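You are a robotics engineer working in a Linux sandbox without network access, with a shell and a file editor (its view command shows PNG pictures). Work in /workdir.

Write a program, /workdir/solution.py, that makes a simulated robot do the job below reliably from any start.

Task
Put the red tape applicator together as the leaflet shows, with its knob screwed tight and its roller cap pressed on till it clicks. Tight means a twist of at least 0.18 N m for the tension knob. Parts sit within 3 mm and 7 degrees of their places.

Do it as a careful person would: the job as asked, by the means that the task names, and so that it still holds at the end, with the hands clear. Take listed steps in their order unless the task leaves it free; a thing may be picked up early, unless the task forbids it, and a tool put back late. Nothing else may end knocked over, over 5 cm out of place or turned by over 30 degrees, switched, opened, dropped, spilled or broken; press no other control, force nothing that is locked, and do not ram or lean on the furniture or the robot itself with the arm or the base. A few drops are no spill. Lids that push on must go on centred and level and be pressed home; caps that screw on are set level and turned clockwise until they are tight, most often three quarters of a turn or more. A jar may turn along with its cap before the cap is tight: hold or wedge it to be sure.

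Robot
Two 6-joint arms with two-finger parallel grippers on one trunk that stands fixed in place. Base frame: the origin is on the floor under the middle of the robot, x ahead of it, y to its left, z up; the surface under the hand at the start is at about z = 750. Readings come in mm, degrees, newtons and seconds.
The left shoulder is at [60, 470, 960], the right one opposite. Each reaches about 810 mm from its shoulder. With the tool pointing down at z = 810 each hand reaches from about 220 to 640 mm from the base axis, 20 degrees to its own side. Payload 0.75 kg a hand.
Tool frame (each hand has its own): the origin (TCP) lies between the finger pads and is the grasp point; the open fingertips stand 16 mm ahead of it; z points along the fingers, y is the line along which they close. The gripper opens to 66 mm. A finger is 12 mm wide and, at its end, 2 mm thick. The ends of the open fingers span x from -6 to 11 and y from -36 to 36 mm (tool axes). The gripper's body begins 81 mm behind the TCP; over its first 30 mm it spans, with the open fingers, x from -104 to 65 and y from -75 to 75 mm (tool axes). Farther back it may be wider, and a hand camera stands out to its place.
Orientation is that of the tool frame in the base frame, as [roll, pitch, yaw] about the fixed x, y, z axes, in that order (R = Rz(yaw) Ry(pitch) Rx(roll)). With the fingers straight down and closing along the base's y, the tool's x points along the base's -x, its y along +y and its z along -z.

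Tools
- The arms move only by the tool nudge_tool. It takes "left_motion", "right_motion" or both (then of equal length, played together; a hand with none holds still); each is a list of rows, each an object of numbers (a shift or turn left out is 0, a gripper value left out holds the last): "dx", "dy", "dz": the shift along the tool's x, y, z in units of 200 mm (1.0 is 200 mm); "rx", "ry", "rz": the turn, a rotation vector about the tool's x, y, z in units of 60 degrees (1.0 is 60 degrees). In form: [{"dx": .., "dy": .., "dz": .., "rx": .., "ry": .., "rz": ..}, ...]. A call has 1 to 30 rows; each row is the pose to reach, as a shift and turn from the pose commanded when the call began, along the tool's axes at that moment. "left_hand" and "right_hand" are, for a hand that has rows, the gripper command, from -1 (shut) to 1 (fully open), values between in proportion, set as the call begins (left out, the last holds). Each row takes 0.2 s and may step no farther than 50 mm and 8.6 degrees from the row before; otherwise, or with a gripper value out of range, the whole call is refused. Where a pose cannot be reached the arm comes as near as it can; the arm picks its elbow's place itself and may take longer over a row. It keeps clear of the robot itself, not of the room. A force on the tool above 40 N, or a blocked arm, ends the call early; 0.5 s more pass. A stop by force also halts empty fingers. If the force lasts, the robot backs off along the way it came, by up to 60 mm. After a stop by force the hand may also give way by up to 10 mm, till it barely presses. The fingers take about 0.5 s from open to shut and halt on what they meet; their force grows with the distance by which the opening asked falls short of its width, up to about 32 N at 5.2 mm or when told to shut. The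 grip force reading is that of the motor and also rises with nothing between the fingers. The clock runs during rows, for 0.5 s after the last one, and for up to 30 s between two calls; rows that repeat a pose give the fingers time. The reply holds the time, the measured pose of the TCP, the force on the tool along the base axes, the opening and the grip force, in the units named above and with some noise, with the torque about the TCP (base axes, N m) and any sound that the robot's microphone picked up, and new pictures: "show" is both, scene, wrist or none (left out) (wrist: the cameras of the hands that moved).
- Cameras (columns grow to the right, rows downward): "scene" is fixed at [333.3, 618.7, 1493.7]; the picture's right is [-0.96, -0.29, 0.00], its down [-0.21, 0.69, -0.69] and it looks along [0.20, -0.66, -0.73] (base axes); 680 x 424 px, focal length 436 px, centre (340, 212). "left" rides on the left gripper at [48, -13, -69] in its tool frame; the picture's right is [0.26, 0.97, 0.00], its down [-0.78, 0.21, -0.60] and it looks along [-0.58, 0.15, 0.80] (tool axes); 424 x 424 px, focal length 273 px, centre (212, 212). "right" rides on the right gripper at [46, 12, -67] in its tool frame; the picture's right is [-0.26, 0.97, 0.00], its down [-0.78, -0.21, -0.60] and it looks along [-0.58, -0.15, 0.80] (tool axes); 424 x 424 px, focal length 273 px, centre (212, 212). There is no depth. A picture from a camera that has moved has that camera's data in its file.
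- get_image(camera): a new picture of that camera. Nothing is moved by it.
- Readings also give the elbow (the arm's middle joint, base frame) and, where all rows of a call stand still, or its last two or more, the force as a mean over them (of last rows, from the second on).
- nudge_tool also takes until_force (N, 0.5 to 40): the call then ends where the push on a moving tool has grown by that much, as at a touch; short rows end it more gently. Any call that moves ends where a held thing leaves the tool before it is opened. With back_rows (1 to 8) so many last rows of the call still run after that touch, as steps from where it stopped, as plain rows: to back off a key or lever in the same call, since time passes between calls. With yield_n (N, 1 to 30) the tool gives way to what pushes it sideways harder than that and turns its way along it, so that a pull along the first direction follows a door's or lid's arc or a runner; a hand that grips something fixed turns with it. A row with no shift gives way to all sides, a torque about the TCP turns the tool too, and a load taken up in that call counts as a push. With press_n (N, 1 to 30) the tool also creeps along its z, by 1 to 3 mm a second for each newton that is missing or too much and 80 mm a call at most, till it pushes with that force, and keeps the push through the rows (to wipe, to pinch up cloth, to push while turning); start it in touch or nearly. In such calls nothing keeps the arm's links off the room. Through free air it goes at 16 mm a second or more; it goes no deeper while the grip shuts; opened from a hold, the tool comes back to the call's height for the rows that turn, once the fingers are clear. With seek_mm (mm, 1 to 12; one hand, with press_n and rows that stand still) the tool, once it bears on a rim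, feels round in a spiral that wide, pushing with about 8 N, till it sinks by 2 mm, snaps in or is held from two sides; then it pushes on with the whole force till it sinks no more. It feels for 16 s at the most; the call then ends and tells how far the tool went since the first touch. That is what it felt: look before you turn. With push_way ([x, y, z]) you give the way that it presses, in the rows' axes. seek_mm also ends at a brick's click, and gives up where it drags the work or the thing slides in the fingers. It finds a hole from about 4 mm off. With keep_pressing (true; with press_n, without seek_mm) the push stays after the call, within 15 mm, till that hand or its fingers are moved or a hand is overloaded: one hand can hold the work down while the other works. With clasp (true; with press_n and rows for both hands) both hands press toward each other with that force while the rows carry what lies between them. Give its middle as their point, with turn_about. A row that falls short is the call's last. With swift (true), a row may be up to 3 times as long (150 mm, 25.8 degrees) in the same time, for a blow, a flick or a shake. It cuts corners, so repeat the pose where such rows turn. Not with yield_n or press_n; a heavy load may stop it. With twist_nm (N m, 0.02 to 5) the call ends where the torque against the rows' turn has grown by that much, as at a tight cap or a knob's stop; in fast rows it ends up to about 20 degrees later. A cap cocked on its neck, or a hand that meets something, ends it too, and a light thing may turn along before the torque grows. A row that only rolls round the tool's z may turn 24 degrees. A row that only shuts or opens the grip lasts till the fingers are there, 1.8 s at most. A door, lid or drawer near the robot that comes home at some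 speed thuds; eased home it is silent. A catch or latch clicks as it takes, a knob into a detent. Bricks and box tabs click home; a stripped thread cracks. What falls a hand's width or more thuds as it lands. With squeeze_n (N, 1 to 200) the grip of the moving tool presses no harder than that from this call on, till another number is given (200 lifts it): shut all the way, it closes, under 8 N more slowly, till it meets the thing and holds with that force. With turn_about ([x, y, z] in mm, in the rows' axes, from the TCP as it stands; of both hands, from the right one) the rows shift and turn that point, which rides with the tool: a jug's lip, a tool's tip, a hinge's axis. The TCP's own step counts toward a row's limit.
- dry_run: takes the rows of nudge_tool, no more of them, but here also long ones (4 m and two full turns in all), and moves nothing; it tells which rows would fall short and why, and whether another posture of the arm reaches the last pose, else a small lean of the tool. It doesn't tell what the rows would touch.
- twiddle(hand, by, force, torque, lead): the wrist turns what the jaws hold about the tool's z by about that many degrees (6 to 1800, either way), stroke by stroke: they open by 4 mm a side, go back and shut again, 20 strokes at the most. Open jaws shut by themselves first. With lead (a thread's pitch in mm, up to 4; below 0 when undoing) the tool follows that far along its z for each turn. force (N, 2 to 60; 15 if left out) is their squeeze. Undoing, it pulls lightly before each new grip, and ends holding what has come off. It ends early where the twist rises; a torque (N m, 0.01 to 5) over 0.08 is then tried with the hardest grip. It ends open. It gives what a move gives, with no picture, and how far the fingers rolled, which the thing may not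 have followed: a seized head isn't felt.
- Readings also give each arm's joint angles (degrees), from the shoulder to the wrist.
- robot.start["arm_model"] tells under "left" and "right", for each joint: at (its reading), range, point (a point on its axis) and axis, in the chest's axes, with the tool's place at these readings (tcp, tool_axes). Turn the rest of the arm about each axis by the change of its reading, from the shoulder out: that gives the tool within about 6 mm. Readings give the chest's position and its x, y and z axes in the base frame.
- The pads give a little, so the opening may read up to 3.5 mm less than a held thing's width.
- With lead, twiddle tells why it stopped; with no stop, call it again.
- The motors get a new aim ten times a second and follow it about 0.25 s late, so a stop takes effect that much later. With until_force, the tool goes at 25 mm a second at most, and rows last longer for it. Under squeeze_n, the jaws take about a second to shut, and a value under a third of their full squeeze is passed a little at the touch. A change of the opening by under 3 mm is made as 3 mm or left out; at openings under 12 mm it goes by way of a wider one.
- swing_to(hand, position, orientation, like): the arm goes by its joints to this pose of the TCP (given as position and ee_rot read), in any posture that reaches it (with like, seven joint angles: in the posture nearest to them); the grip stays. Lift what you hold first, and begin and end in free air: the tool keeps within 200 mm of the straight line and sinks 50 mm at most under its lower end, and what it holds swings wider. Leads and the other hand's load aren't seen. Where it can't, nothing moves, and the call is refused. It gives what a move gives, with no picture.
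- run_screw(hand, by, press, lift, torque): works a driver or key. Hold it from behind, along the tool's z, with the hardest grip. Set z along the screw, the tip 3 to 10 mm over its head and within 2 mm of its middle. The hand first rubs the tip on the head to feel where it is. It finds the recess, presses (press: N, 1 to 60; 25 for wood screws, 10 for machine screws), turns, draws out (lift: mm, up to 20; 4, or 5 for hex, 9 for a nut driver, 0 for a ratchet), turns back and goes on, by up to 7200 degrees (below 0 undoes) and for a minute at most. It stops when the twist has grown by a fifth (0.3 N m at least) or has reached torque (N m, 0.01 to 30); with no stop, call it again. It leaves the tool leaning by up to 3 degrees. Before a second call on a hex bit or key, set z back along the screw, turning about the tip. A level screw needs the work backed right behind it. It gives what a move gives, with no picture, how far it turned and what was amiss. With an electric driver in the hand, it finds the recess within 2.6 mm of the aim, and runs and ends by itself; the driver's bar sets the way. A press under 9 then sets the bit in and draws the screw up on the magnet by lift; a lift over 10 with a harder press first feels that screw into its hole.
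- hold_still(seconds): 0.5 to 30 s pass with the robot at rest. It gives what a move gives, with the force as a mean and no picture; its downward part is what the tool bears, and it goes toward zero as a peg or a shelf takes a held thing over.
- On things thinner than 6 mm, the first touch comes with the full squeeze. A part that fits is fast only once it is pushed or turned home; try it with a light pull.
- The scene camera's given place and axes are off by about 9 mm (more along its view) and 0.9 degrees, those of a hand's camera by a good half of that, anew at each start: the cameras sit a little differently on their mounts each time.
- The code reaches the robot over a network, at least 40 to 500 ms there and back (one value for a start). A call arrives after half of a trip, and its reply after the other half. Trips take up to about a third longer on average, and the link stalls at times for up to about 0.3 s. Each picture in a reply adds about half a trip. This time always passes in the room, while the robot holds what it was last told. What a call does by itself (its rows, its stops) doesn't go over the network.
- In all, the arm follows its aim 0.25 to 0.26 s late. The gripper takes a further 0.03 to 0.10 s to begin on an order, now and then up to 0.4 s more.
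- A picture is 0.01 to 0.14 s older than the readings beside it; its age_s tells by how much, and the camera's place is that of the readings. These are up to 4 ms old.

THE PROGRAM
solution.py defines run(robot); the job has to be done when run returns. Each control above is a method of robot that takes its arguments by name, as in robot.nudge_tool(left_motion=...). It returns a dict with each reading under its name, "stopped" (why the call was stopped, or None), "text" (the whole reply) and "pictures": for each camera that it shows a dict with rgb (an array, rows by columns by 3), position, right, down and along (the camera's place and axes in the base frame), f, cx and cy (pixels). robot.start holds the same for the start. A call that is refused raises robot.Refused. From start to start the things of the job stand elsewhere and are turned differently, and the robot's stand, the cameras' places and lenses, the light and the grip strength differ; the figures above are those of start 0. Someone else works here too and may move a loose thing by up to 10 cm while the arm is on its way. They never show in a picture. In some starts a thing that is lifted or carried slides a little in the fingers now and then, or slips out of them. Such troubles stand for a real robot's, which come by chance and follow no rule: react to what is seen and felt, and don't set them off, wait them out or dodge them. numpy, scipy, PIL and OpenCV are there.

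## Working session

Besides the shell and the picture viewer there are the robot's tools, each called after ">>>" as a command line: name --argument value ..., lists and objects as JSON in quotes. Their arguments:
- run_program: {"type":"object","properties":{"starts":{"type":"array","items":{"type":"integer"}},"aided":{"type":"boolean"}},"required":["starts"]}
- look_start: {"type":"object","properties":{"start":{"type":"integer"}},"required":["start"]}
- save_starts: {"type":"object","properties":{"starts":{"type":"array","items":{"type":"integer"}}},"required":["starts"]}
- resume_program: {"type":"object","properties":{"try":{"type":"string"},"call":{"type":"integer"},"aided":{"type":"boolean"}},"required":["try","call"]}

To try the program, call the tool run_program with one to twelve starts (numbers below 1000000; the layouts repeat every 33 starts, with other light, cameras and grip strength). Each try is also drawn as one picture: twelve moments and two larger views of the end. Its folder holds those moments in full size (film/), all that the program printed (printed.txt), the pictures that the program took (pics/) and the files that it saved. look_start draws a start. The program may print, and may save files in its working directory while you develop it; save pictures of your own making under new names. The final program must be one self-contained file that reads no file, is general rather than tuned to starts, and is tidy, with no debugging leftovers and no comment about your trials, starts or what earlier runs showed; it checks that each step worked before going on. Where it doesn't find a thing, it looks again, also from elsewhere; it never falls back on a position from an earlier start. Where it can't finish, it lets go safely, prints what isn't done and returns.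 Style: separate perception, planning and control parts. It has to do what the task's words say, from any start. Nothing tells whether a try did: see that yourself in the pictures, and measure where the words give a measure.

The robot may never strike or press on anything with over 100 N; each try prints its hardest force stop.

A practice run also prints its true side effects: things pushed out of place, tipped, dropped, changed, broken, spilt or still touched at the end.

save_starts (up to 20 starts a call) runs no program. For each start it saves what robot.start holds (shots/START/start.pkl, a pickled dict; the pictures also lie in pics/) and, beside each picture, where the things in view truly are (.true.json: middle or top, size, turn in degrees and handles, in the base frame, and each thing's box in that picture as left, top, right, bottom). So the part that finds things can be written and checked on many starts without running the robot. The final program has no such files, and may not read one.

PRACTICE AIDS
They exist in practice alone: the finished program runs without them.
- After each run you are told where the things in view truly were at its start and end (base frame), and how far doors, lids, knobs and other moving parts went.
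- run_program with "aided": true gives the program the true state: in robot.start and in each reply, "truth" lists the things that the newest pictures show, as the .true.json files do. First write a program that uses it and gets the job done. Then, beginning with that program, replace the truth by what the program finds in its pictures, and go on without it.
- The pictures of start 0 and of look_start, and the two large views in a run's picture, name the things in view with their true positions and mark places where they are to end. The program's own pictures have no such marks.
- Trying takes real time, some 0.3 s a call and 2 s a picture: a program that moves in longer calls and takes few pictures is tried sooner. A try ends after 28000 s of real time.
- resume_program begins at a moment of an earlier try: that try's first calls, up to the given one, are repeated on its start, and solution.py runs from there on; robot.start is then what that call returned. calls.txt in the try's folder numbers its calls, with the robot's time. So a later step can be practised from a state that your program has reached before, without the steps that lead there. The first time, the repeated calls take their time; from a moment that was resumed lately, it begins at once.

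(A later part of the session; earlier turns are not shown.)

>>> run_program --starts '[66,67,68,69,70,71,72,73,74,75,76,77]' --aided true

```text
start 66: the program ran to its end; ended at 1266 s after 568 calls; force stops 0; side effects: none; picture: runs/046_start66/film.png
truly, at the start (base frame, mm): applicator frame middle [590.0, -32.0, 799.0], turned 76.0 degrees; brake ring middle [393.0, 70.0, 762.0], turned 36.0 degrees; tape hub middle [611.0, 203.0, 784.0], turned -32.0 degrees; parcel tape middle [393.0, 282.0, 782.0], turned 0.0 degrees; pressure collar middle [440.0, 15.0, 762.0], turned -73.0 degrees; press roller middle [423.0, -209.0, 785.0], turned -177.0 degrees; tear bar middle [563.0, -255.0, 792.0], turned -90.0 degrees; palm grip middle [610.0, -175.0, 779.0], turned -130.0 degrees; tension knob middle [485.0, 65.0, 766.0], turned 125.0 degrees; roller cap middle [567.0, -332.0, 765.0], turned 1.0 degrees; applicator board middle [505.0, -20.0, 754.0], turned -90.0 degrees; slotted holder middle [565.0, -255.0, 768.0], turned -90.0 degrees
truly, at the end (base frame, mm): applicator frame middle [408.0, -2.0, 799.0], turned -99.0 degrees; tape hub middle [401.0, 25.0, 795.0], turned -101.0 degrees; parcel tape middle [401.0, 25.0, 796.0], turned -35.0 degrees; pressure collar middle [401.0, 26.0, 826.0], turned -71.0 degrees; press roller middle [410.0, -60.0, 788.0], turned -156.0 degrees; tear bar middle [439.0, -77.0, 791.0], turned -99.0 degrees; palm grip middle [461.0, 13.0, 801.0], turned -99.0 degrees; tension knob middle [401.0, 25.0, 838.0], turned 92.0 degrees; roller cap middle [410.0, -60.0, 822.0], turned 33.0 degrees; slotted holder middle [565.0, -255.0, 768.0], turned -90.0 degrees; marker pen middle [655.0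, 475.0, 759.0], turned 7.0 degrees
truly, parts that move: flat cup carton first short base flap turns from 90 (shut) to 0 (open) degrees: 0.1 at the start, 0.1 to 0.1 on the way, 0.1 at the end; flat cup carton second long base flap turns from 90 (shut) to 0 (open) degrees: 0 at the start, 0 to 0 on the way, 0 at the end; used tissue carton first short base flap turns from 90 (shut) to 0 (open) degrees: -8.8 at the start, -8.8 to -8.8 on the way, -8.8 at the end; flat biscuit carton first short base flap turns from 90 (shut) to 0 (open) degrees: 0.1 at the start, 0.1 to 0.1 on the way, 0.1 at the end; flat sock carton first long base flap turns from 90 (shut) to 0 (open) degrees: 0 at the start, 0 to 0 on the way, 0 at the end; used tissue carton first long base flap turns from 90 (shut) to 0 (open) degrees: -9.8 at the start, -9.8 to -9.8 on the way, -9.8 at the end; flat biscuit carton first long base flap turns from 90 (shut) to 0 (open) degrees: 0 at the start, 0 to 0 on the way, 0 at the end; flat cup carton first long base flap turns from 90 (shut) to 0 (open) degrees: 0 at the start, 0 to 0 on the way, 0 at the end
Setback: the bar does not go down.
All parts are mounted.

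start 67: the program ran to its end; ended at 978 s after 425 calls; force stops 0; side effects: hd clip is still touched; picture: runs/046_start67/film.png
truly, at the start (base frame, mm): applicator frame middle [482.0, 56.0, 799.0], turned 64.0 degrees; brake ring middle [475.0, 323.0, 762.0], turned -15.0 degrees; tape hub middle [554.0, 225.0, 784.0], turned 54.0 degrees; parcel tape middle [276.0, 309.0, 782.0], turned -154.0 degrees; pressure collar middle [396.0, 234.0, 762.0], turned 63.0 degrees; press roller middle [277.0, -95.0, 785.0], turned 112.0 degrees; tear bar middle [461.0, -174.0, 792.0], turned -91.0 degrees; palm grip middle [416.0, -105.0, 779.0], turned -23.0 degrees; tension knob middle [266.0, 196.0, 766.0], turned -112.0 degrees; roller cap middle [294.0, -226.0, 765.0], turned 59.0 degrees; slotted holder middle [463.0, -174.0, 768.0], turned -91.0 degrees; applicator board middle [405.0, 62.0, 754.0], turned -91.0 degrees
truly, at the end (base frame, mm): applicator frame middle [342.0, 26.0, 799.0], turned -99.0 degrees; tape hub middle [334.0, 52.0, 795.0], turned 81.0 degrees; parcel tape middle [334.0, 52.0, 796.0], turned -173.0 degrees; pressure collar middle [334.0, 53.0, 826.0], turned 36.0 degrees; press roller middle [344.0, -33.0, 788.0], turned 114.0 degrees; tear bar middle [462.0, -174.0, 792.0], turned -91.0 degrees; palm grip middle [417.0, -105.0, 779.0], turned -23.0 degrees; tension knob middle [334.0, 53.0, 838.0], turned -152.0 degrees; roller cap middle [294.0, -418.0, 1003.0], turned 9.0 degrees; slotted holder middle [463.0, -174.0, 768.0], turned -91.0 degrees; marker pen middle [555.0, 575.0, 759.0], turned 7.0 degrees; new tape roll middle [555.0, 665.0, 774.0], turned -90.0 degrees
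truly, parts that move: flat cup carton first short base flap turns from 90 (shut) to 0 (open) degrees: 0.1 at the start, 0.1 to 0.1 on the way, 0.1 at the end; used tissue carton first short base flap turns from 90 (shut) to 0 (open) degrees: -8.8 at the start, -8.8 to -8.8 on the way, -8.8 at the end; flat biscuit carton first short base flap turns from 90 (shut) to 0 (open) degrees: 0.1 at the start, 0.1 to 0.1 on the way, 0.1 at the end; flat cup carton second long base flap turns from 90 (shut) to 0 (open) degrees: 0 at the start, 0 to 0 on the way, 0 at the end; flat sock carton second long base flap turns from 90 (shut) to 0 (open) degrees: -0 at the start, -0 to -0 on the way, -0 at the end; used tissue carton second long base flap turns from 90 (shut) to 0 (open) degrees: -0 at the start, -0 to -0 on the way, -0 at the end; used tissue carton first long base flap turns from 90 (shut) to 0 (open) degrees: -9.8 at the start, -9.8 to -9.8 on the way, -9.8 at the end; flat sock carton first long base flap turns from 90 (shut) to 0 (open) degrees: 0 at the start, 0 to 0 on the way, 0 at the end
Setback: no free way for the hand.
Setback: there is no room for the cap.
Setback: there is no room for the cap.
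Setback: there is no room for the cap.
Setback: there is no room for the cap.
Setback: there is no room for the cap.
Setback: there is no room for the cap.
Giving up: too many setbacks.
Setback: there is no room for the cap.
Setback: there is no room for the cap.
Setback: there is no room for the cap.
Setback: there is no room for the cap.
Setback: there is no room for the cap.
Setback: there is no room for the cap.
Setback: there is no room for the cap.
Not mounted: cap, bar, grip.

start 68: the program ran to its end; ended at 1168 s after 537 calls; force stops 0; side effects: none; picture: runs/046_start68/film.png
truly, at the start (base frame, mm): applicator frame middle [446.0, -76.0, 799.0], turned -90.0 degrees; brake ring middle [332.0, 114.0, 762.0], turned 91.0 degrees; tape hub middle [546.0, 113.0, 784.0], turned 175.0 degrees; parcel tape middle [365.0, 279.0, 782.0], turned 33.0 degrees; pressure collar middle [282.0, 53.0, 762.0], turned 164.0 degrees; press roller middle [531.0, -298.0, 785.0], turned 159.0 degrees; tear bar middle [463.0, -305.0, 792.0], turned -90.0 degrees; palm grip middle [542.0, -232.0, 779.0], turned 88.0 degrees; tension knob middle [355.0, -70.0, 766.0], turned 21.0 degrees; roller cap middle [431.0, -196.0, 765.0], turned 126.0 degrees; slotted holder middle [465.0, -305.0, 768.0], turned -90.0 degrees; applicator board middle [405.0, -70.0, 754.0], turned -90.0 degrees; applicator leaflet middle [740.0, 53.0, 883.0], turned -80.0 degrees
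truly, at the end (base frame, mm): applicator frame middle [391.0, -3.0, 799.0], turned -91.0 degrees; tape hub middle [380.0, 23.0, 795.0], turned 179.0 degrees; parcel tape middle [379.0, 22.0, 796.0], turned 21.0 degrees; pressure collar middle [380.0, 23.0, 826.0], turned 158.0 degrees; press roller middle [401.0, -61.0, 788.0], turned -160.0 degrees; tension knob middle [380.0, 23.0, 838.0], turned -28.0 degrees; slotted holder middle [465.0, -305.0, 768.0], turned -90.0 degrees; new tape roll middle [555.0, 515.0, 774.0], turned -90.0 degrees; marker pen middle [555.0, 425.0, 759.0], turned 7.0 degrees; applicator board middle [405.0, -70.0, 754.0], turned -90.0 degrees
truly, parts that move: used tissue carton first short base flap turns from 90 (shut) to 0 (open) degrees: -8.8 at the start, -8.8 to -8.8 on the way, -8.8 at the end; flat cup carton first short base flap turns from 90 (shut) to 0 (open) degrees: 0.1 at the start, 0.1 to 0.1 on the way, 0.1 at the end; flat biscuit carton first short base flap turns from 90 (shut) to 0 (open) degrees: 0.1 at the start, 0.1 to 0.1 on the way, 0.1 at the end; used tissue carton second long base flap turns from 90 (shut) to 0 (open) degrees: -0 at the start, -0 to -0 on the way, -0 at the end; flat cup carton second long base flap turns from 90 (shut) to 0 (open) degrees: 0 at the start, 0 to 0 on the way, 0 at the end; flat sock carton second long base flap turns from 90 (shut) to 0 (open) degrees: -0 at the start, -0 to -0 on the way, -0 at the end; flat biscuit carton second long base flap turns from 90 (shut) to 0 (open) degrees: 0 at the start, 0 to 0 on the way, 0 at the end; flat tea carton first short base flap turns from 90 (shut) to 0 (open) degrees: 0.1 at the start, 0.1 to 0.1 on the way, 0.1 at the end
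Setback: the hub is not between the fingers.
Setback: the collar has been moved.
All parts are mounted.

start 69: the program ran to its end; ended at 1284 s after 480 calls; force stops 0; side effects: none; picture: runs/046_start69/film.png
truly, at the start (base frame, mm): applicator frame middle [396.0, 24.0, 799.0], turned -90.0 degrees; brake ring middle [250.0, 228.0, 762.0], turned -56.0 degrees; tape hub middle [400.0, 200.0, 784.0], turned -90.0 degrees; parcel tape middle [343.0, 361.0, 782.0], turned 19.0 degrees; pressure collar middle [284.0, 77.0, 762.0], turned -34.0 degrees; press roller middle [358.0, -255.0, 785.0], turned 80.0 degrees; tear bar middle [413.0, -205.0, 792.0], turned -90.0 degrees; palm grip middle [250.0, -196.0, 779.0], turned 77.0 degrees; tension knob middle [513.0, 19.0, 766.0], turned 113.0 degrees; roller cap middle [303.0, -148.0, 765.0], turned -117.0 degrees; slotted holder middle [415.0, -205.0, 768.0], turned -90.0 degrees; applicator board middle [355.0, 30.0, 754.0], turned -90.0 degrees; applicator leaflet middle [686.0, 164.0, 883.0], turned -100.0 degrees
truly, at the end (base frame, mm): applicator frame middle [386.0, 1.0, 799.0], turned -94.0 degrees; tape hub middle [376.0, 28.0, 795.0], turned -94.0 degrees; parcel tape middle [375.0, 28.0, 796.0], turned -5.0 degrees; pressure collar middle [376.0, 28.0, 826.0], turned -37.0 degrees; press roller middle [394.0, -56.0, 788.0], turned 95.0 degrees; tear bar middle [422.0, -72.0, 791.0], turned -94.0 degrees; palm grip middle [437.0, 19.0, 801.0], turned 86.0 degrees; tension knob middle [377.0, 28.0, 838.0], turned 125.0 degrees; roller cap middle [393.0, -57.0, 822.0], turned -111.0 degrees; slotted holder middle [415.0, -205.0, 768.0], turned -90.0 degrees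; marker pen middle [505.0, 525.0, 759.0], turned 7.0 degrees; new tape roll middle [505.0, 615.0, 774.0], turned -90.0 degrees
truly, parts that move: used tissue carton first short base flap turns from 90 (shut) to 0 (open) degrees: -8.8 at the start, -8.8 to -8.8 on the way, -8.8 at the end; flat cup carton first short base flap turns from 90 (shut) to 0 (open) degrees: 0.1 at the start, 0.1 to 0.1 on the way, 0.1 at the end; flat sock carton first short base flap turns from 90 (shut) to 0 (open) degrees: 0 at the start, 0 to 0 on the way, 0 at the end; used tissue carton second long base flap turns from 90 (shut) to 0 (open) degrees: -0 at the start, -0 to -0 on the way, -0 at the end; flat cup carton second long base flap turns from 90 (shut) to 0 (open) degrees: 0 at the start, 0 to 0 on the way, 0 at the end; flat biscuit carton first short base flap turns from 90 (shut) to 0 (open) degrees: 0.1 at the start, 0.1 to 0.1 on the way, 0.1 at the end; used tissue carton first long base flap turns from 90 (shut) to 0 (open) degrees: -9.8 at the start, -9.8 to -9.8 on the way, -9.8 at the end; flat sock carton first long base flap turns from 90 (shut) to 0 (open) degrees: 0 at the start, 0 to 0 on the way, 0 at the end
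All parts are mounted.

start 70: the program ran to its end; ended at 1042 s after 451 calls; force stops 0; side effects: none; picture: runs/046_start70/film.png
truly, at the start (base frame, mm): applicator frame middle [522.0, -1.0, 799.0], turned 8.0 degrees; brake ring middle [297.0, 55.0, 762.0], turned 60.0 degrees; tape hub middle [424.0, 190.0, 784.0], turned 174.0 degrees; parcel tape middle [440.0, 338.0, 782.0], turned 168.0 degrees; pressure collar middle [297.0, 205.0, 762.0], turned -34.0 degrees; press roller middle [329.0, -168.0, 785.0], turned -5.0 degrees; tear bar middle [469.0, -250.0, 792.0], turned -91.0 degrees; palm grip middle [539.0, -206.0, 779.0], turned -93.0 degrees; tension knob middle [322.0, 138.0, 766.0], turned 147.0 degrees; applicator board middle [417.0, -13.0, 754.0], turned -91.0 degrees; slotted holder middle [471.0, -250.0, 768.0], turned -91.0 degrees; marker pen middle [555.0, 475.0, 759.0], turned 7.0 degrees; applicator leaflet middle [750.0, 90.0, 883.0], turned -92.0 degrees
truly, at the end (base frame, mm): applicator frame middle [408.0, 2.0, 799.0], turned -97.0 degrees; tape hub middle [400.0, 29.0, 795.0], turned 173.0 degrees; parcel tape middle [400.0, 28.0, 796.0], turned 141.0 degrees; pressure collar middle [400.0, 30.0, 826.0], turned -41.0 degrees; palm grip middle [460.0, 19.0, 801.0], turned -97.0 degrees; tension knob middle [400.0, 29.0, 838.0], turned 120.0 degrees; marker pen middle [555.0, 475.0, 759.0], turned 7.0 degrees; new tape roll middle [555.0, 565.0, 774.0], turned -90.0 degrees
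truly, parts that move: flat cup carton first short base flap turns from 90 (shut) to 0 (open) degrees: 0.1 at the start, 0.1 to 0.1 on the way, 0.1 at the end; used tissue carton first short base flap turns from 90 (shut) to 0 (open) degrees: -8.8 at the start, -8.8 to -8.8 on the way, -8.8 at the end; flat biscuit carton first short base flap turns from 90 (shut) to 0 (open) degrees: 0.1 at the start, 0.1 to 0.1 on the way, 0.1 at the end; used tissue carton second long base flap turns from 90 (shut) to 0 (open) degrees: -0 at the start, -0 to -0 on the way, -0 at the end; flat cup carton second long base flap turns from 90 (shut) to 0 (open) degrees: 0 at the start, 0 to 0 on the way, 0 at the end; used tissue carton first long base flap turns from 90 (shut) to 0 (open) degrees: -9.8 at the start, -9.8 to -9.8 on the way, -9.8 at the end; flat sock carton first long base flap turns from 90 (shut) to 0 (open) degrees: 0 at the start, 0 to 0 on the way, 0 at the end; flat biscuit carton first long base flap turns from 90 (shut) to 0 (open) degrees: 0 at the start, 0 to 0 on the way, 0 at the end
All parts are mounted.

start 71: the program ran to its end; ended at 1387 s after 573 calls; force stops 0; side effects: none; picture: runs/046_start71/film.png
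truly, at the start (base frame, mm): applicator frame middle [506.0, -49.0, 799.0], turned 92.0 degrees; brake ring middle [492.0, 246.0, 762.0], turned -42.0 degrees; tape hub middle [461.0, 129.0, 784.0], turned 61.0 degrees; parcel tape middle [309.0, 328.0, 782.0], turned -161.0 degrees; pressure collar middle [410.0, 37.0, 762.0], turned 165.0 degrees; press roller middle [297.0, -231.0, 785.0], turned 60.0 degrees; tear bar middle [463.0, -255.0, 792.0], turned -90.0 degrees; palm grip middle [340.0, -129.0, 779.0], turned -34.0 degrees; tension knob middle [265.0, 209.0, 766.0], turned 51.0 degrees; roller cap middle [410.0, -150.0, 765.0], turned -156.0 degrees; applicator board middle [405.0, -20.0, 754.0], turned -90.0 degrees; slotted holder middle [465.0, -255.0, 768.0], turned -90.0 degrees
truly, at the end (base frame, mm): applicator frame middle [326.0, 10.0, 799.0], turned -92.0 degrees; tape hub middle [315.0, 36.0, 795.0], turned 88.0 degrees; parcel tape middle [316.0, 36.0, 796.0], turned 179.0 degrees; press roller middle [334.0, -48.0, 788.0], turned 77.0 degrees; tear bar middle [363.0, -62.0, 791.0], turned -92.0 degrees; palm grip middle [376.0, 34.0, 804.0], turned 88.0 degrees; tension knob middle [315.0, 36.0, 838.0], turned 41.0 degrees; roller cap middle [334.0, -48.0, 822.0], turned -138.0 degrees; slotted holder middle [466.0, -255.0, 768.0], turned -90.0 degrees; marker pen middle [555.0, 475.0, 759.0], turned 7.0 degrees; new tape roll middle [555.0, 565.0, 774.0], turned -90.0 degrees
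truly, parts that move: flat cup carton first short base flap turns from 90 (shut) to 0 (open) degrees: 0.1 at the start, 0.1 to 0.1 on the way, 0.1 at the end; used tissue carton first short base flap turns from 90 (shut) to 0 (open) degrees: -8.8 at the start, -8.8 to -8.8 on the way, -8.8 at the end; used tissue carton second long base flap turns from 90 (shut) to 0 (open) degrees: -0 at the start, -0 to -0 on the way, -0 at the end; flat cup carton second long base flap turns from 90 (shut) to 0 (open) degrees: 0 at the start, 0 to 0 on the way, 0 at the end; flat biscuit carton first short base flap turns from 90 (shut) to 0 (open) degrees: 0.1 at the start, 0.1 to 0.1 on the way, 0.1 at the end; used tissue carton first long base flap turns from 90 (shut) to 0 (open) degrees: -9.8 at the start, -9.8 to -9.8 on the way, -9.8 at the end; flat sock carton first long base flap turns from 90 (shut) to 0 (open) degrees: 0 at the start, 0 to 0 on the way, 0 at the end; flat biscuit carton first long base flap turns from 90 (shut) to 0 (open) degrees: 0 at the start, 0 to 0 on the way, 0 at the end
Setback: a pose is out of reach.
Setback: a pose is out of reach.
Setback: a pose is out of reach.
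Setback: a pose is out of reach.
Setback: a pose is out of reach.
Setback: a pose is out of reach.
Setback: a pose is out of reach.
Giving up: too many setbacks.
Not mounted: grip.

start 72: the program ran to its end; ended at 1164 s after 524 calls; force stops 0; side effects: none; picture: runs/046_start72/film.png
truly, at the start (base frame, mm): applicator frame middle [564.0, 107.0, 799.0], turned 159.0 degrees; brake ring middle [339.0, 347.0, 762.0], turned -152.0 degrees; tape hub middle [463.0, 270.0, 784.0], turned 3.0 degrees; parcel tape middle [451.0, 402.0, 782.0], turned -15.0 degrees; pressure collar middle [569.0, 346.0, 762.0], turned -43.0 degrees; press roller middle [395.0, -98.0, 785.0], turned -82.0 degrees; tear bar middle [514.0, -132.0, 792.0], turned -91.0 degrees; palm grip middle [427.0, -157.0, 779.0], turned 36.0 degrees; tension knob middle [403.0, 86.0, 766.0], turned 24.0 degrees; roller cap middle [354.0, -52.0, 765.0], turned -154.0 degrees; slotted holder middle [515.0, -132.0, 768.0], turned -91.0 degrees; applicator board middle [461.0, 104.0, 754.0], turned -91.0 degrees
truly, at the end (base frame, mm): applicator frame middle [354.0, -17.0, 799.0], turned -122.0 degrees; tape hub middle [357.0, 11.0, 795.0], turned -32.0 degrees; parcel tape middle [356.0, 11.0, 796.0], turned -66.0 degrees; pressure collar middle [358.0, 10.0, 826.0], turned -97.0 degrees; press roller middle [333.0, -71.0, 788.0], turned -123.0 degrees; tear bar middle [352.0, -99.0, 791.0], turned -121.0 degrees; palm grip middle [408.0, -25.0, 801.0], turned 59.0 degrees; tension knob middle [358.0, 11.0, 838.0], turned -56.0 degrees; roller cap middle [333.0, -72.0, 822.0], turned -146.0 degrees; marker pen middle [605.0, 575.0, 759.0], turned 7.0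 degrees; slotted holder middle [516.0, -132.0, 768.0], turned -91.0 degrees; applicator board middle [461.0, 104.0, 754.0], turned -91.0 degrees
truly, parts that move: flat cup carton first short base flap turns from 90 (shut) to 0 (open) degrees: 0.1 at the start, 0.1 to 0.1 on the way, 0.1 at the end; used tissue carton first short base flap turns from 90 (shut) to 0 (open) degrees: -8.8 at the start, -8.8 to -8.8 on the way, -8.8 at the end; flat biscuit carton first short base flap turns from 90 (shut) to 0 (open) degrees: 0.1 at the start, 0.1 to 0.1 on the way, 0.1 at the end; used tissue carton second long base flap turns from 90 (shut) to 0 (open) degrees: -0 at the start, -0 to -0 on the way, -0 at the end; flat cup carton second long base flap turns from 90 (shut) to 0 (open) degrees: 0 at the start, 0 to 0 on the way, 0 at the end; flat sock carton second long base flap turns from 90 (shut) to 0 (open) degrees: -0 at the start, -0 to -0 on the way, -0 at the end; flat biscuit carton second long base flap turns from 90 (shut) to 0 (open) degrees: 0 at the start, 0 to 0 on the way, 0 at the end; flat sock carton first long base flap turns from 90 (shut) to 0 (open) degrees: 0 at the start, 0 to 0 on the way, 0 at the end
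All parts are mounted.

start 73: the program ran to its end; ended at 1248 s after 570 calls; force stops 0; side effects: none; picture: runs/046_start73/film.png
truly, at the start (base frame, mm): applicator frame middle [467.0, -14.0, 799.0], turned 100.0 degrees; brake ring middle [377.0, 126.0, 762.0], turned 45.0 degrees; tape hub middle [552.0, 159.0, 784.0], turned -17.0 degrees; parcel tape middle [373.0, 280.0, 782.0], turned -133.0 degrees; pressure collar middle [303.0, 111.0, 762.0], turned 65.0 degrees; press roller middle [351.0, -325.0, 785.0], turned 117.0 degrees; tear bar middle [465.0, -262.0, 792.0], turned -91.0 degrees; palm grip middle [300.0, -141.0, 779.0], turned 130.0 degrees; tension knob middle [318.0, -6.0, 766.0], turned 112.0 degrees; applicator board middle [410.0, -27.0, 754.0], turned -91.0 degrees; slotted holder middle [466.0, -262.0, 768.0], turned -91.0 degrees; applicator leaflet middle [743.0, 168.0, 883.0], turned -83.0 degrees
truly, at the end (base frame, mm): applicator frame middle [435.0, 5.0, 799.0], turned -96.0 degrees; tape hub middle [426.0, 32.0, 795.0], turned -8.0 degrees; parcel tape middle [426.0, 33.0, 796.0], turned -160.0 degrees; pressure collar middle [426.0, 32.0, 826.0], turned 68.0 degrees; press roller middle [439.0, -54.0, 788.0], turned 141.0 degrees; tear bar middle [469.0, -69.0, 791.0], turned -95.0 degrees; palm grip middle [486.0, 21.0, 801.0], turned 84.0 degrees; tension knob middle [426.0, 32.0, 838.0], turned 35.0 degrees; roller cap middle [440.0, -53.0, 822.0], turned 19.0 degrees; slotted holder middle [467.0, -263.0, 768.0], turned -91.0 degrees; marker pen middle [555.0, 475.0, 759.0], turned 7.0 degrees; new tape roll middle [555.0, 565.0, 774.0], turned -90.0 degrees
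truly, parts that move: used tissue carton first short base flap turns from 90 (shut) to 0 (open) degrees: -8.8 at the start, -8.8 to -8.8 on the way, -8.8 at the end; flat cup carton first short base flap turns from 90 (shut) to 0 (open) degrees: 0.1 at the start, 0.1 to 0.1 on the way, 0.1 at the end; used tissue carton second long base flap turns from 90 (shut) to 0 (open) degrees: -0 at the start, -0 to -0 on the way, -0 at the end; flat cup carton second long base flap turns from 90 (shut) to 0 (open) degrees: 0 at the start, 0 to 0 on the way, 0 at the end; flat biscuit carton first short base flap turns from 90 (shut) to 0 (open) degrees: 0.1 at the start, 0.1 to 0.1 on the way, 0.1 at the end; used tissue carton first long base flap turns from 90 (shut) to 0 (open) degrees: -9.8 at the start, -9.8 to -9.8 on the way, -9.8 at the end; flat sock carton first long base flap turns from 90 (shut) to 0 (open) degrees: 0 at the start, 0 to 0 on the way, 0 at the end; flat biscuit carton first long base flap turns from 90 (shut) to 0 (open) degrees: 0 at the start, 0 to 0 on the way, 0 at the end
All parts are mounted.

start 74: the program ran to its end; ended at 1283 s after 574 calls; force stops 0; side effects: none; picture: runs/046_start74/film.png
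truly, at the start (base frame, mm): applicator frame middle [617.0, -57.0, 799.0], turned 61.0 degrees; brake ring middle [450.0, 44.0, 762.0], turned -47.0 degrees; tape hub middle [459.0, -49.0, 784.0], turned 113.0 degrees; parcel tape middle [419.0, 192.0, 782.0], turned -127.0 degrees; pressure collar middle [544.0, 197.0, 762.0], turned -37.0 degrees; press roller middle [615.0, -381.0, 785.0], turned 128.0 degrees; tear bar middle [563.0, -305.0, 792.0], turned -90.0 degrees; palm grip middle [459.0, -235.0, 779.0], turned -102.0 degrees; tension knob middle [377.0, 83.0, 766.0], turned -69.0 degrees; roller cap middle [531.0, -234.0, 765.0], turned 80.0 degrees; applicator board middle [505.0, -70.0, 754.0], turned -90.0 degrees; slotted holder middle [565.0, -305.0, 768.0], turned -90.0 degrees
truly, at the end (base frame, mm): applicator frame middle [407.0, 8.0, 799.0], turned -109.0 degrees; tape hub middle [405.0, 36.0, 795.0], turned 71.0 degrees; parcel tape middle [405.0, 37.0, 796.0], turned -146.0 degrees; pressure collar middle [405.0, 36.0, 826.0], turned -55.0 degrees; press roller middle [398.0, -50.0, 788.0], turned 169.0 degrees; tear bar middle [423.0, -72.0, 791.0], turned -109.0 degrees; palm grip middle [461.0, 13.0, 801.0], turned -109.0 degrees; tension knob middle [404.0, 36.0, 838.0], turned -103.0 degrees; roller cap middle [398.0, -49.0, 822.0], turned 99.0 degrees; slotted holder middle [565.0, -305.0, 768.0], turned -90.0 degrees
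truly, parts that move: flat cup carton first short base flap turns from 90 (shut) to 0 (open) degrees: 0.1 at the start, 0.1 to 0.1 on the way, 0.1 at the end; used tissue carton first short base flap turns from 90 (shut) to 0 (open) degrees: -8.8 at the start, -8.8 to -8.8 on the way, -8.8 at the end; flat biscuit carton first short base flap turns from 90 (shut) to 0 (open) degrees: 0.1 at the start, 0.1 to 0.1 on the way, 0.1 at the end; flat cup carton second long base flap turns from 90 (shut) to 0 (open) degrees: 0 at the start, 0 to 0 on the way, 0 at the end; flat sock carton second long base flap turns from 90 (shut) to 0 (open) degrees: -0 at the start, -0 to -0 on the way, -0 at the end; flat biscuit carton second long base flap turns from 90 (shut) to 0 (open) degrees: 0 at the start, 0 to 0 on the way, 0 at the end; flat tea carton second long base flap turns from 90 (shut) to 0 (open) degrees: -0 at the start, -0 to -0 on the way, -0 at the end; flat tea carton first short base flap turns from 90 (shut) to 0 (open) degrees: 0.1 at the start, 0.1 to 0.1 on the way, 0.1 at the end
All parts are mounted.

start 75: the program ran to its end; ended at 1165 s after 510 calls; force stops 0; side effects: none; picture: runs/046_start75/film.png
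truly, at the start (base frame, mm): applicator frame middle [446.0, 74.0, 799.0], turned -90.0 degrees; brake ring middle [277.0, 219.0, 762.0], turned -153.0 degrees; tape hub middle [523.0, 249.0, 784.0], turned -69.0 degrees; parcel tape middle [345.0, 343.0, 782.0], turned 158.0 degrees; pressure collar middle [320.0, 128.0, 762.0], turned -54.0 degrees; press roller middle [415.0, -47.0, 785.0], turned -167.0 degrees; tear bar middle [463.0, -155.0, 792.0], turned -90.0 degrees; palm grip middle [397.0, -228.0, 779.0], turned 12.0 degrees; tension knob middle [333.0, 67.0, 766.0], turned -161.0 degrees; roller cap middle [330.0, -113.0, 765.0], turned -103.0 degrees; applicator board middle [405.0, 80.0, 754.0], turned -90.0 degrees; slotted holder middle [465.0, -155.0, 768.0], turned -90.0 degrees; applicator leaflet middle [724.0, 209.0, 883.0], turned -89.0 degrees
truly, at the end (base frame, mm): applicator frame middle [335.0, 0.0, 799.0], turned -98.0 degrees; tape hub middle [328.0, 27.0, 795.0], turned -99.0 degrees; parcel tape middle [328.0, 26.0, 796.0], turned 129.0 degrees; pressure collar middle [328.0, 27.0, 826.0], turned -71.0 degrees; press roller middle [338.0, -58.0, 788.0], turned -136.0 degrees; palm grip middle [388.0, 14.0, 801.0], turned 82.0 degrees; tension knob middle [328.0, 27.0, 838.0], turned 150.0 degrees; slotted holder middle [465.0, -155.0, 768.0], turned -90.0 degrees; marker pen middle [555.0, 575.0, 759.0], turned 7.0 degrees; new tape roll middle [555.0, 665.0, 774.0], turned -90.0 degrees; applicator board middle [405.0, 80.0, 754.0], turned -90.0 degrees
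truly, parts that move: flat cup carton first short base flap turns from 90 (shut) to 0 (open) degrees: 0.1 at the start, 0.1 to 0.1 on the way, 0.1 at the end; used tissue carton first short base flap turns from 90 (shut) to 0 (open) degrees: -8.8 at the start, -8.8 to -8.8 on the way, -8.8 at the end; flat sock carton first short base flap turns from 90 (shut) to 0 (open) degrees: 0 at the start, 0 to 0 on the way, 0 at the end; flat biscuit carton first short base flap turns from 90 (shut) to 0 (open) degrees: 0.1 at the start, 0.1 to 0.1 on the way, 0.1 at the end; flat cup carton second long base flap turns from 90 (shut) to 0 (open) degrees: 0 at the start, 0 to 0 on the way, 0 at the end; flat sock carton second long base flap turns from 90 (shut) to 0 (open) degrees: -0 at the start, -0 to -0 on the way, -0 at the end; used tissue carton second long base flap turns from 90 (shut) to 0 (open) degrees: -0 at the start, -0 to -0 on the way, -0 at the end; flat biscuit carton second long base flap turns from 90 (shut) to 0 (open) degrees: 0 at the start, 0 to 0 on the way, 0 at the end
All parts are mounted.

start 76: the program ran to its end; ended at 1248 s after 529 calls; force stops 0; side effects: none; picture: runs/046_start76/film.png
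truly, at the start (base frame, mm): applicator frame middle [418.0, 52.0, 799.0], turned 85.0 degrees; brake ring middle [283.0, 237.0, 762.0], turned 81.0 degrees; tape hub middle [503.0, 233.0, 784.0], turned -76.0 degrees; parcel tape middle [294.0, 411.0, 782.0], turned -49.0 degrees; pressure collar middle [342.0, 224.0, 762.0], turned 47.0 degrees; press roller middle [503.0, -107.0, 785.0], turned 27.0 degrees; tear bar middle [426.0, -185.0, 792.0], turned -90.0 degrees; palm grip middle [312.0, -138.0, 779.0], turned -141.0 degrees; tension knob middle [323.0, 78.0, 766.0], turned 149.0 degrees; roller cap middle [311.0, -244.0, 765.0], turned 110.0 degrees; applicator board middle [368.0, 50.0, 754.0], turned -90.0 degrees; slotted holder middle [428.0, -185.0, 768.0], turned -90.0 degrees; applicator leaflet middle [674.0, 215.0, 883.0], turned -90.0 degrees; flat cup carton first short base flap middle [714.0, -171.0, 786.0], turned to 0.1 degrees (shut 90.0, open 0.0); used tissue carton first short base flap middle [742.0, -157.0, 818.0], turned to -8.8 degrees (shut 90.0, open 0.0)
truly, at the end (base frame, mm): applicator frame middle [426.0, 17.0, 799.0], turned -127.0 degrees; tape hub middle [433.0, 45.0, 795.0], turned -122.0 degrees; parcel tape middle [433.0, 45.0, 796.0], turned -97.0 degrees; pressure collar middle [433.0, 45.0, 826.0], turned 3.0 degrees; press roller middle [401.0, -35.0, 788.0], turned 41.0 degrees; tear bar middle [419.0, -65.0, 791.0], turned -127.0 degrees; palm grip middle [480.0, 5.0, 801.0], turned -127.0 degrees; tension knob middle [433.0, 45.0, 838.0], turned 118.0 degrees; roller cap middle [401.0, -35.0, 822.0], turned 123.0 degrees; slotted holder middle [427.0, -186.0, 768.0], turned -90.0 degrees; marker pen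 middle [505.0, 575.0, 759.0], turned 7.0 degrees; new tape roll middle [505.0, 665.0, 774.0], turned -90.0 degrees
truly, parts that move: flat cup carton first short base flap turns from 90 (shut) to 0 (open) degrees: 0.1 at the start, 0.1 to 0.1 on the way, 0.1 at the end; used tissue carton first short base flap turns from 90 (shut) to 0 (open) degrees: -8.8 at the start, -8.8 to -8.8 on the way, -8.8 at the end; flat biscuit carton first short base flap turns from 90 (shut) to 0 (open) degrees: 0.1 at the start, 0.1 to 0.1 on the way, 0.1 at the end; flat sock carton first short base flap turns from 90 (shut) to 0 (open) degrees: 0 at the start, 0 to 0 on the way, 0 at the end; used tissue carton second long base flap turns from 90 (shut) to 0 (open) degrees: -0 at the start, -0 to -0 on the way, -0 at the end; flat cup carton second long base flap turns from 90 (shut) to 0 (open) degrees: 0 at the start, 0 to 0 on the way, 0 at the end; flat sock carton second long base flap turns from 90 (shut) to 0 (open) degrees: -0 at the start, -0 to -0 on the way, -0 at the end; flat biscuit carton second long base flap turns from 90 (shut) to 0 (open) degrees: 0 at the start, 0 to 0 on the way, 0 at the end
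Setback: the collar is not between the fingers.
All parts are mounted.

start 77: the program ran to its end; ended at 1124 s after 505 calls; force stops 0; side effects: none; picture: runs/046_start77/film.png
truly, at the start (base frame, mm): applicator frame middle [481.0, -22.0, 799.0], turned -4.0 degrees; brake ring middle [494.0, 98.0, 762.0], turned 30.0 degrees; tape hub middle [335.0, 251.0, 784.0], turned -2.0 degrees; parcel tape middle [352.0, 386.0, 782.0], turned -61.0 degrees; pressure collar middle [484.0, 313.0, 762.0], turned -116.0 degrees; press roller middle [508.0, -134.0, 785.0], turned -7.0 degrees; tear bar middle [463.0, -205.0, 792.0], turned -90.0 degrees; palm grip middle [347.0, -176.0, 779.0], turned 8.0 degrees; tension knob middle [347.0, 82.0, 766.0], turned -151.0 degrees; roller cap middle [287.0, -135.0, 765.0], turned -19.0 degrees; applicator board middle [405.0, 30.0, 754.0], turned -90.0 degrees; slotted holder middle [465.0, -205.0, 768.0], turned -90.0 degrees; applicator leaflet middle [708.0, 221.0, 883.0], turned -86.0 degrees
truly, at the end (base frame, mm): applicator frame middle [332.0, -38.0, 799.0], turned -93.0 degrees; tape hub middle [321.0, -12.0, 795.0], turned -3.0 degrees; parcel tape middle [321.0, -12.0, 796.0], turned -90.0 degrees; pressure collar middle [321.0, -11.0, 826.0], turned -175.0 degrees; press roller middle [339.0, -96.0, 788.0], turned 10.0 degrees; tear bar middle [371.0, -110.0, 791.0], turned -93.0 degrees; palm grip middle [383.0, -18.0, 801.0], turned 87.0 degrees; tension knob middle [322.0, -11.0, 838.0], turned -174.0 degrees; roller cap middle [339.0, -95.0, 822.0], turned 21.0 degrees; slotted holder middle [465.0, -206.0, 768.0], turned -90.0 degrees; marker pen middle [555.0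, 525.0, 759.0], turned 7.0 degrees; new tape roll middle [555.0, 615.0, 774.0], turned -90.0 degrees
truly, parts that move: flat cup carton first short base flap turns from 90 (shut) to 0 (open) degrees: 0.1 at the start, 0.1 to 0.1 on the way, 0.1 at the end; used tissue carton first short base flap turns from 90 (shut) to 0 (open) degrees: -8.8 at the start, -8.8 to -8.8 on the way, -8.8 at the end; flat biscuit carton first short base flap turns from 90 (shut) to 0 (open) degrees: 0.1 at the start, 0.1 to 0.1 on the way, 0.1 at the end; flat cup carton second long base flap turns from 90 (shut) to 0 (open) degrees: 0 at the start, 0 to 0 on the way, 0 at the end; used tissue carton second long base flap turns from 90 (shut) to 0 (open) degrees: -0 at the start, -0 to -0 on the way, -0 at the end; used tissue carton first long base flap turns from 90 (shut) to 0 (open) degrees: -9.8 at the start, -9.8 to -9.8 on the way, -9.8 at the end; flat sock carton first long base flap turns from 90 (shut) to 0 (open) degrees: 0 at the start, 0 to 0 on the way, 0 at the end; flat biscuit carton first long base flap turns from 90 (shut) to 0 (open) degrees: 0 at the start, 0 to 0 on the way, 0 at the end
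All parts are mounted.
```

```bash
cd /workdir; python3 dev/sum.py 046
```

```text
== 046_start66 568 end t 1266.10
   272 knob knoL0 feel 1 hop 1 0.23 [0.0 -0.1 0.7 0.1 -0.5 14.6] 131 0.83 0.77 ['390 stopped: stopped in row 19 (left hand): the torque grew by the amount ']
   487 bar barR0 feel 1 hop 1   ['515 SETBACK the bar does not go down']
   ok ring:L0,colL7,fraR37,fraL14,?fra,L0 | hub:L14 | tape:L0,?tap,L0 | collar:L0 | roller:R0 | cap:R0,<snap> | bar: | grip:R28
== 046_start67 425 end t 978.00
   222 knob knoL0 feel 1 hop 1 0.53 [-0.2 0.5 1.1 0.5 -0.2 -12.0] 131 0.84 0.80 ['328 stopped: stopped in row 15 (left hand): the torque grew by the amount ']
   410 cap capR0 feel 0 hop 0   ['422 SETBACK no free way for the hand']
   423 cap  feel 0 hop 0   ['423 SETBACK there is no room for the cap']
   423 cap  feel 0 hop 0   ['423 SETBACK there is no room for the cap']
   423 cap  feel 0 hop 0   ['423 SETBACK there is no room for the cap']
   423 cap  feel 0 hop 0   ['423 SETBACK there is no room for the cap']
   423 cap  feel 0 hop 0   ['423 SETBACK there is no room for the cap']
   423 cap  feel 0 hop 0   ['423 SETBACK there is no room for the cap', '425 SETBACK there is no room for the cap', '425 SETBACK there is no room for the cap', '425 SETBACK there is no room for the cap', '425 SETBACK there is no room for the cap', '425 SETBACK there is no room for the cap', '425 SETBACK there is no room for the cap', '425 SETBACK there is no room for the cap']
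   ok ring:fraL21,?fra,?fra,?fra,?fra,L0 | hub:L0 | tape:L0 | collar:L0 | roller:R0
== 046_start68 537 end t 1168.00
   136 hub hubL14 feel 0 hop 0   ['148 stopped: stopped in row 5 (left hand): the held thing left the tool; t', '148 SETBACK the hub is not between the fingers']
   217 collar colL0 feel 0 hop 0   ['225 SETBACK the collar has been moved']
   270 knob knoL0 feel 2 hop 2 0.45 [-0.6 0.0 1.0 1.4 -0.1 8.9] 131 0.67 0.62 ['393 stopped: stopped in row 15 (left hand): the torque grew by the amount ']
   ok ring:knoL14,fraR7,?fra,L0 | hub:?hub,L7 | tape:L0 | collar:?col,L0 f2 H2 | roller:R0 | cap:R0,<snap> | bar:R0 | grip:R14
== 046_start69 480 end t 1283.40
   204 knob knoL21 knoL0 feel 1 hop 1 0.42 [-0.4 0.6 1.0 0.5 -0.3 4.9] 134 0.89 0.81 ['340 stopped: stopped in row 16 (left hand): the torque grew by the amount ']
   ok ring:fraL0,?fra,L0 | hub:L0 | tape:L0 | collar:L0 | roller:R0 | cap:R0,<snap> | bar:R0 | grip:R14
== 046_start70 451 end t 1042.30
   196 knob knoL0 feel 1 hop 1 0.47 [-0.5 0.6 0.9 0.3 0.2 6.6] 131 0.94 0.84 ['307 stopped: stopped in row 16 (left hand): the torque grew by the amount ']
   ok ring:fraL28,?fra,L0 | hub:L0 | tape:L0 | collar:L0 | roller:R0 | cap:R0,<snap> | bar:R0 | grip:R21
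== 046_start71 573 end t 1386.70
   216 knob knoL0 feel 1 hop 1 0.25 [-0.4 0.7 0.9 0.8 -0.1 10.5] 131 0.92 0.82 ['335 stopped: stopped in row 15 (left hand): the torque grew by the amount ']
   463 grip griR14 ?fra feel 1 hop 1  [5.7 0.1 2.5 0.5 -1.7 -0.6] 137 0.78 0.77|[4.1 0.5 2.4 0.4 -4.5 -0.1] 157 0.82 0.55 ['NOT SITTING', '510 SETBACK a pose is out of reach']
   512 grip  feel 0 hop 0  [4.4 1.3 2.2 4.4 -1.4 -1.8] 112 0.76 0.79|[4.7 1.7 2.3 5.2 -2.6 -1.1] 142 0.78 0.75|[4.2 1.2 2.0 3.5 -4.6 -0.0] 157 0.78 0.55 ['NOT SITTING', '520 SETBACK a pose is out of reach']
   522 grip  feel 0 hop 0  [4.9 0.8 1.9 3.6 -2.4 -1.4] 106 0.80 0.78|[4.5 1.9 2.1 6.1 -1.9 -1.3] 139 0.68 0.71|[4.1 1.0 2.4 2.2 -4.5 -0.1] 159 0.85 0.57 ['NOT SITTING', '530 SETBACK a pose is out of reach']
   532 grip  feel 0 hop 0  [4.8 0.7 1.3 4.0 -2.4 -1.2] 109 0.87 0.83|[4.7 1.3 2.2 4.4 -2.6 -1.1] 133 0.74 0.71|[4.0 0.8 3.2 0.5 -4.7 -0.1] 157 0.86 0.57 ['NOT SITTING', '540 SETBACK a pose is out of reach']
   542 grip  feel 0 hop 0  [4.2 1.2 2.4 3.6 -1.4 -1.8] 109 0.73 0.78|[5.1 1.0 1.6 3.8 -3.2 -0.8] 131 0.73 0.69|[-0.8 -1.3 -2.8 1.7 -2.9 -0.9] 147 0.58 0.68 ['NOT SITTING', '550 SETBACK a pose is out of reach']
   552 grip  feel 0 hop 0  [4.4 1.2 2.0 4.2 -1.6 -1.7] 110 0.74 0.76|[4.9 0.5 2.0 2.1 -3.3 -0.6] 128 0.82 0.73|[4.0 0.8 2.4 1.8 -4.8 0.0] 152 0.75 0.53 ['NOT SITTING', '560 SETBACK a pose is out of reach']
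   562 grip  feel 0 hop 0  [4.4 1.2 2.1 4.1 -1.9 -1.6] 108 0.75 0.78|[5.6 0.0 0.8 2.2 -4.6 -0.2] 128 0.70 0.70|[4.4 1.1 1.7 3.8 -4.9 0.1] 155 0.75 0.59 ['NOT SITTING', '570 SETBACK a pose is out of reach']
   ok ring:fraR14,?fra,L0 | hub:L0 | tape:L0 | collar:L0 | roller:R0 | cap:R0,<snap> | bar:R0
== 046_start72 524 end t 1163.60
   243 knob knoL0 feel 1 hop 1 0.51 [-0.8 -0.4 1.2 -0.2 -0.2 3.0] 140 0.84 0.78 ['360 stopped: stopped in row 14 (left hand): the torque grew by the amount ']
   ok ring:capR0,fraL28,?fra,L0 | hub:L0 | tape:L0 | collar:L0 | roller:R0 | cap:R0,<snap> | bar:R7 | grip:R0
== 046_start73 570 end t 1248.40
   248 knob knoL0 feel 1 hop 1 0.43 [0.3 0.0 0.7 0.4 -0.2 -13.1] 134 0.87 0.81 ['370 stopped: stopped in row 15 (left hand): the torque grew by the amount ']
   ok ring:fraR14,fraL14,?fra,L0 | hub:L7 | tape:L0 | collar:L0 | roller:R0 | cap:R0,<snap> f2 H2 | bar:R7 f3 H3 | grip:L21
== 046_start74 574 end t 1282.70
   316 knob knoL0 feel 1 hop 1 0.43 [-0.3 0.6 0.9 1.4 -0.9 4.8] 133 0.87 0.79 ['427 stopped: stopped in row 17 (left hand): the torque grew by the amount ']
   ok ring:L7,hubR7,?hub,hubR0,knoL0,fraR33,fraL14,?fra,L7 | hub:R14 f3 H3 | tape:L0 | collar:L0 | roller:R0 | cap:R0,<snap> | bar:R0 | grip:R21
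== 046_start75 510 end t 1164.90
   245 knob knoL0 feel 1 hop 1 0.44 [-0.3 0.3 0.4 0.6 0.0 12.7] 128 0.93 0.84 ['359 stopped: stopped in row 20 (left hand): the torque grew by the amount ']
   ok ring:knoL0,fraL0,?fra,L0 | hub:L0 f2 H2 | tape:L0 | collar:L0 | roller:R0 | cap:R0,<snap> | bar:R0 | grip:R7
== 046_start76 529 end t 1247.80
   183 collar colL0 feel 0 hop 0   ['198 stopped: stopped in row 3 (left hand): the held thing left the tool; t', '198 SETBACK the collar is not between the fingers']
   230 knob knoL0 feel 4 hop 4 0.42 [0.1 -0.0 0.8 0.5 -0.2 9.0] 131 0.85 0.80 ['376 stopped: stopped in row 15 (left hand): the torque grew by the amount ']
   463 bar barR0 feel 1 hop 1  [-0.3 2.5 -1.7 -4.7 -0.5 -0.2] 82 0.94 0.94|[0.2 1.5 -0.7 -4.2 -1.2 0.5] 60 0.95 0.95 []
   ok ring:fraL0,?fra,L0 | hub:L7 | tape:L0 | collar:?col,L0 | roller:R7 | cap:R0,<snap> | grip:R21
== 046_start77 505 end t 1124.30
   237 knob knoL0 feel 1 hop 1 0.45 [-0.5 -0.1 0.3 0.5 0.3 -12.9] 129 0.81 0.74 ['354 stopped: stopped in row 19 (left hand): the torque grew by the amount ']
   ok ring:capR0,fraR7,?fra,L7 | hub:L0 | tape:L0 | collar:L0 | roller:R0 | cap:R0,<snap> | bar:R0 | grip:R0
```

```bash
cd /workdir && echo 67; awk '$1>=408' runs/046_start67/out.txt | cut -c1-170 | head -22; echo 71; awk '$1>=463 && $1<=511' runs/046_start71/out.txt | cut -c1-170 ; echo 66;  awk '$1>=487 && $1<=535' runs/046_start66/out.txt | grep -v settle | cut -c1-170
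```

```text
67
410   seen frame ([338.5 24.2 757.4] -98.84 363 0.90 0.85) T[342 26 758 y-99 t0]
410   after [-0.0 -0.2 2.2 0.2 -0.4 -1.6] 78 0.98 0.95 T[344 -33 761 y114 t0] T[342 26 758 y-99 t0]
410 ck run
410 MOUNT cap
410  take cap right tilt 0.00 price 0.00 [289.5 -228.8 758.0]
412   seen cap ([290.7 -228.0 757.6] 0.07 60 0.93 0.95) T[295 -226 758 y59 t0]
415    settle [0.2 0.8 0.2]
416   glance cap [0.4 0.1 -1.1] 49 0.97 0.96
417    settle [0.1 1.1 0.8]
418   gripped [0.1 -1.3 -1.1] 13.80
420   in hand [0.0 -0.2 0.1] [-0.3 -0.3 0.7] 35 1.00 0.97 13.80
420 ck put_on
422   in hand [0.1 -68.4 -0.0] [-5.2 0.3 -4.8] 36 0.88 0.75 13.80
422   seen frame ([338.6 24.3 757.1] -98.91 285 0.83 0.83) T[342 26 758 y-99 t0]
422 SETBACK no free way for the hand
422 ck run
423 MOUNT cap
423 SETBACK there is no room for the cap
423 ck run
423 MOUNT cap
423 SETBACK there is no room for the cap
423 ck run
71
463   seen frame ([328.8 15.1 756.6] -91.72 316 0.90 0.82) T[326 10 758 y-92 t0]
463   after [0.1 -1.4 0.3 4.2 -1.8 0.0] 63 0.98 0.98 T[363 -62 761 y-92 t4] T[326 10 758 y-92 t0]
463 ck run
463 MOUNT grip
463  take grip right tilt 14.00 price 3.66 [346.0 -124.0 758.0]
466   seen grip ([345.2 -123.8 757.7] 146.24 262 0.88 0.86) T[341 -129 758 y-34 t0]
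470    settle [1.8 -0.9 -0.9]
471    settle [0.9 -0.3 -0.7]
472   glance grip [-0.3 0.4 0.2] 272 0.85 0.81
473    settle [-0.3 0.3 -0.7]
474   gripped [0.1 -0.4 0.7] 12.20
476   in hand [-0.2 -0.0 0.2] [-0.2 0.3 -0.9] 211 0.87 0.73 12.20
476 ck put_on
480   in hand [-0.2 0.4 -0.0] [0.3 0.2 -0.2] 213 0.84 0.73 12.20
480   seen frame ([328.7 15.6 757.8] -91.76 168 0.78 0.77) T[326 10 758 y-92 t0]
484   in hand [0.2 -0.1 0.1] [-0.1 -0.1 0.0] 213 0.75 0.70 12.20
484   glance frame [-0.3 -0.3 -0.2] 19 0.89 0.74
484    guide None
485    settle [-1.9 -1.2 -3.0]
486    settle [0.0 0.0 0.5]
488   in hand [-0.2 0.1 -0.0] [0.1 0.1 0.0] 213 0.86 0.70 12.20
488    feel 0 (-0.79 0.68 -8.86) (0.60 2.80 3.10)
490   lower -2 [-1.1 0.7 -3.2] (-3.80 -4.00 2.00)
490    settle [0.7 1.1 3.2]
491    settle [0.1 2.2 3.2]
497   seen frame ([329.0 15.0 757.0] -91.47 129 0.91 0.78) T[326 10 758 y-92 t0]
497   after [5.7 0.1 2.5 0.5 -1.7 -0.6] 137 0.78 0.77 T[376 34 780 y88 t5] T[326 10 758 y-92 t0]
499   seen frame None T[326 10 758 y-92 t0]
504   search frame [329.0 14.9 758.0] (frame [329.5 15.4 757.4] -91.29 None) T[326 10 758 y-92 t0]
508   seen frame ([328.6 15.3 758.0] -91.84 89 0.89 0.88) T[326 10 758 y-92 t0]
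508   after [4.1 0.5 2.4 0.4 -4.5 -0.1] 157 0.82 0.55 T[376 34 780 y88 t5] T[326 10 758 y-92 t0]
508   sits False
510 SETBACK a pose is out of reach
510 ck run
66
487   seen frame ([405.6 1.8 757.9] -97.79 348 0.93 0.91) T[408 -1 758 y-98 t0]
487   after [-0.1 0.0 1.9 0.3 0.0 -0.2] 57 1.00 0.96 T[411 -59 815 y34 t0] T[408 -1 758 y-98 t0]
487 ck run
487 MOUNT bar
487  take bar right tilt 0.00 price 0.92 [564.9 -250.9 761.0]
490   seen holder ([564.5 -252.1 758.5] 90.43 193 0.76 0.81) T[566 -255 758 y-90 t0]
495   glance holder [0.2 -0.1 0.3] 163 0.78 0.83
498   gripped [-1.1 -1.1 -1.4] 1.60
500   in hand [0.1 0.4 0.1] [0.0 -0.1 -0.2] 72 0.90 0.93 1.60
500 ck put_on
503   in hand [0.1 0.0 0.3] [0.1 -0.1 0.0] 72 0.87 0.90 1.60
503   seen frame ([405.7 1.8 757.6] -97.84 173 0.94 0.84) T[408 -1 758 y-98 t0]
507   in hand [-0.1 -0.0 0.1] [-0.0 0.1 -0.0] 72 0.94 0.96 1.60
507   glance frame [0.1 -0.3 0.0] 185 0.98 0.74
507    guide [0.1 -0.3 0.0]
513   in hand [0.2 -0.5 -0.0] [-0.6 -0.2 -5.7] 70 0.75 0.81 1.60
513    feel 0 (-0.22 1.00 -4.56) (-8.20 -7.80 1.60)
515   lower -2 [-0.5 0.8 5.1] (-3.30 -5.70 9.50)
515 SETBACK the bar does not go down
515 ck run
516 MOUNT bar
516 ck put_on
518   in hand [-0.2 0.4 -0.2] [0.6 0.3 0.1] 74 0.81 0.85 1.60
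518   seen frame ([404.5 0.7 758.1] -98.58 210 0.90 0.78) T[407 -2 758 y-99 t0]
522   in hand [-0.4 1.0 0.0] [0.9 0.4 3.3] 75 1.00 1.00 1.60
522   glance frame [0.7 -0.1 -0.3] 188 0.98 0.76
522    guide [0.6 -0.2 -0.3]
526   in hand [-0.2 -0.0 -0.2] [-0.0 0.2 -2.9] 76 0.94 0.96 1.60
526    feel 0 (-0.06 0.20 -4.89) (1.00 1.10 3.10)
528   lower -2 [-1.1 1.5 4.1] (2.00 2.30 10.50)
533   seen frame ([405.1 0.7 757.5] -98.35 319 0.92 0.86) T[407 -2 758 y-99 t0]
533   after [-0.8 0.5 -0.5 -0.1 -1.1 -0.1] 66 0.84 0.91 T[439 -77 761 y-99 t0] T[407 -2 758 y-99 t0]
533 ck run
533 MOUNT grip
533  take grip right tilt 28.00 price 4.23 [609.8 -170.5 758.0]
535   seen grip ([608.6 -172.0 758.2] 50.55 239 0.95 0.91) T[610 -175 758 y-130 t0]
```

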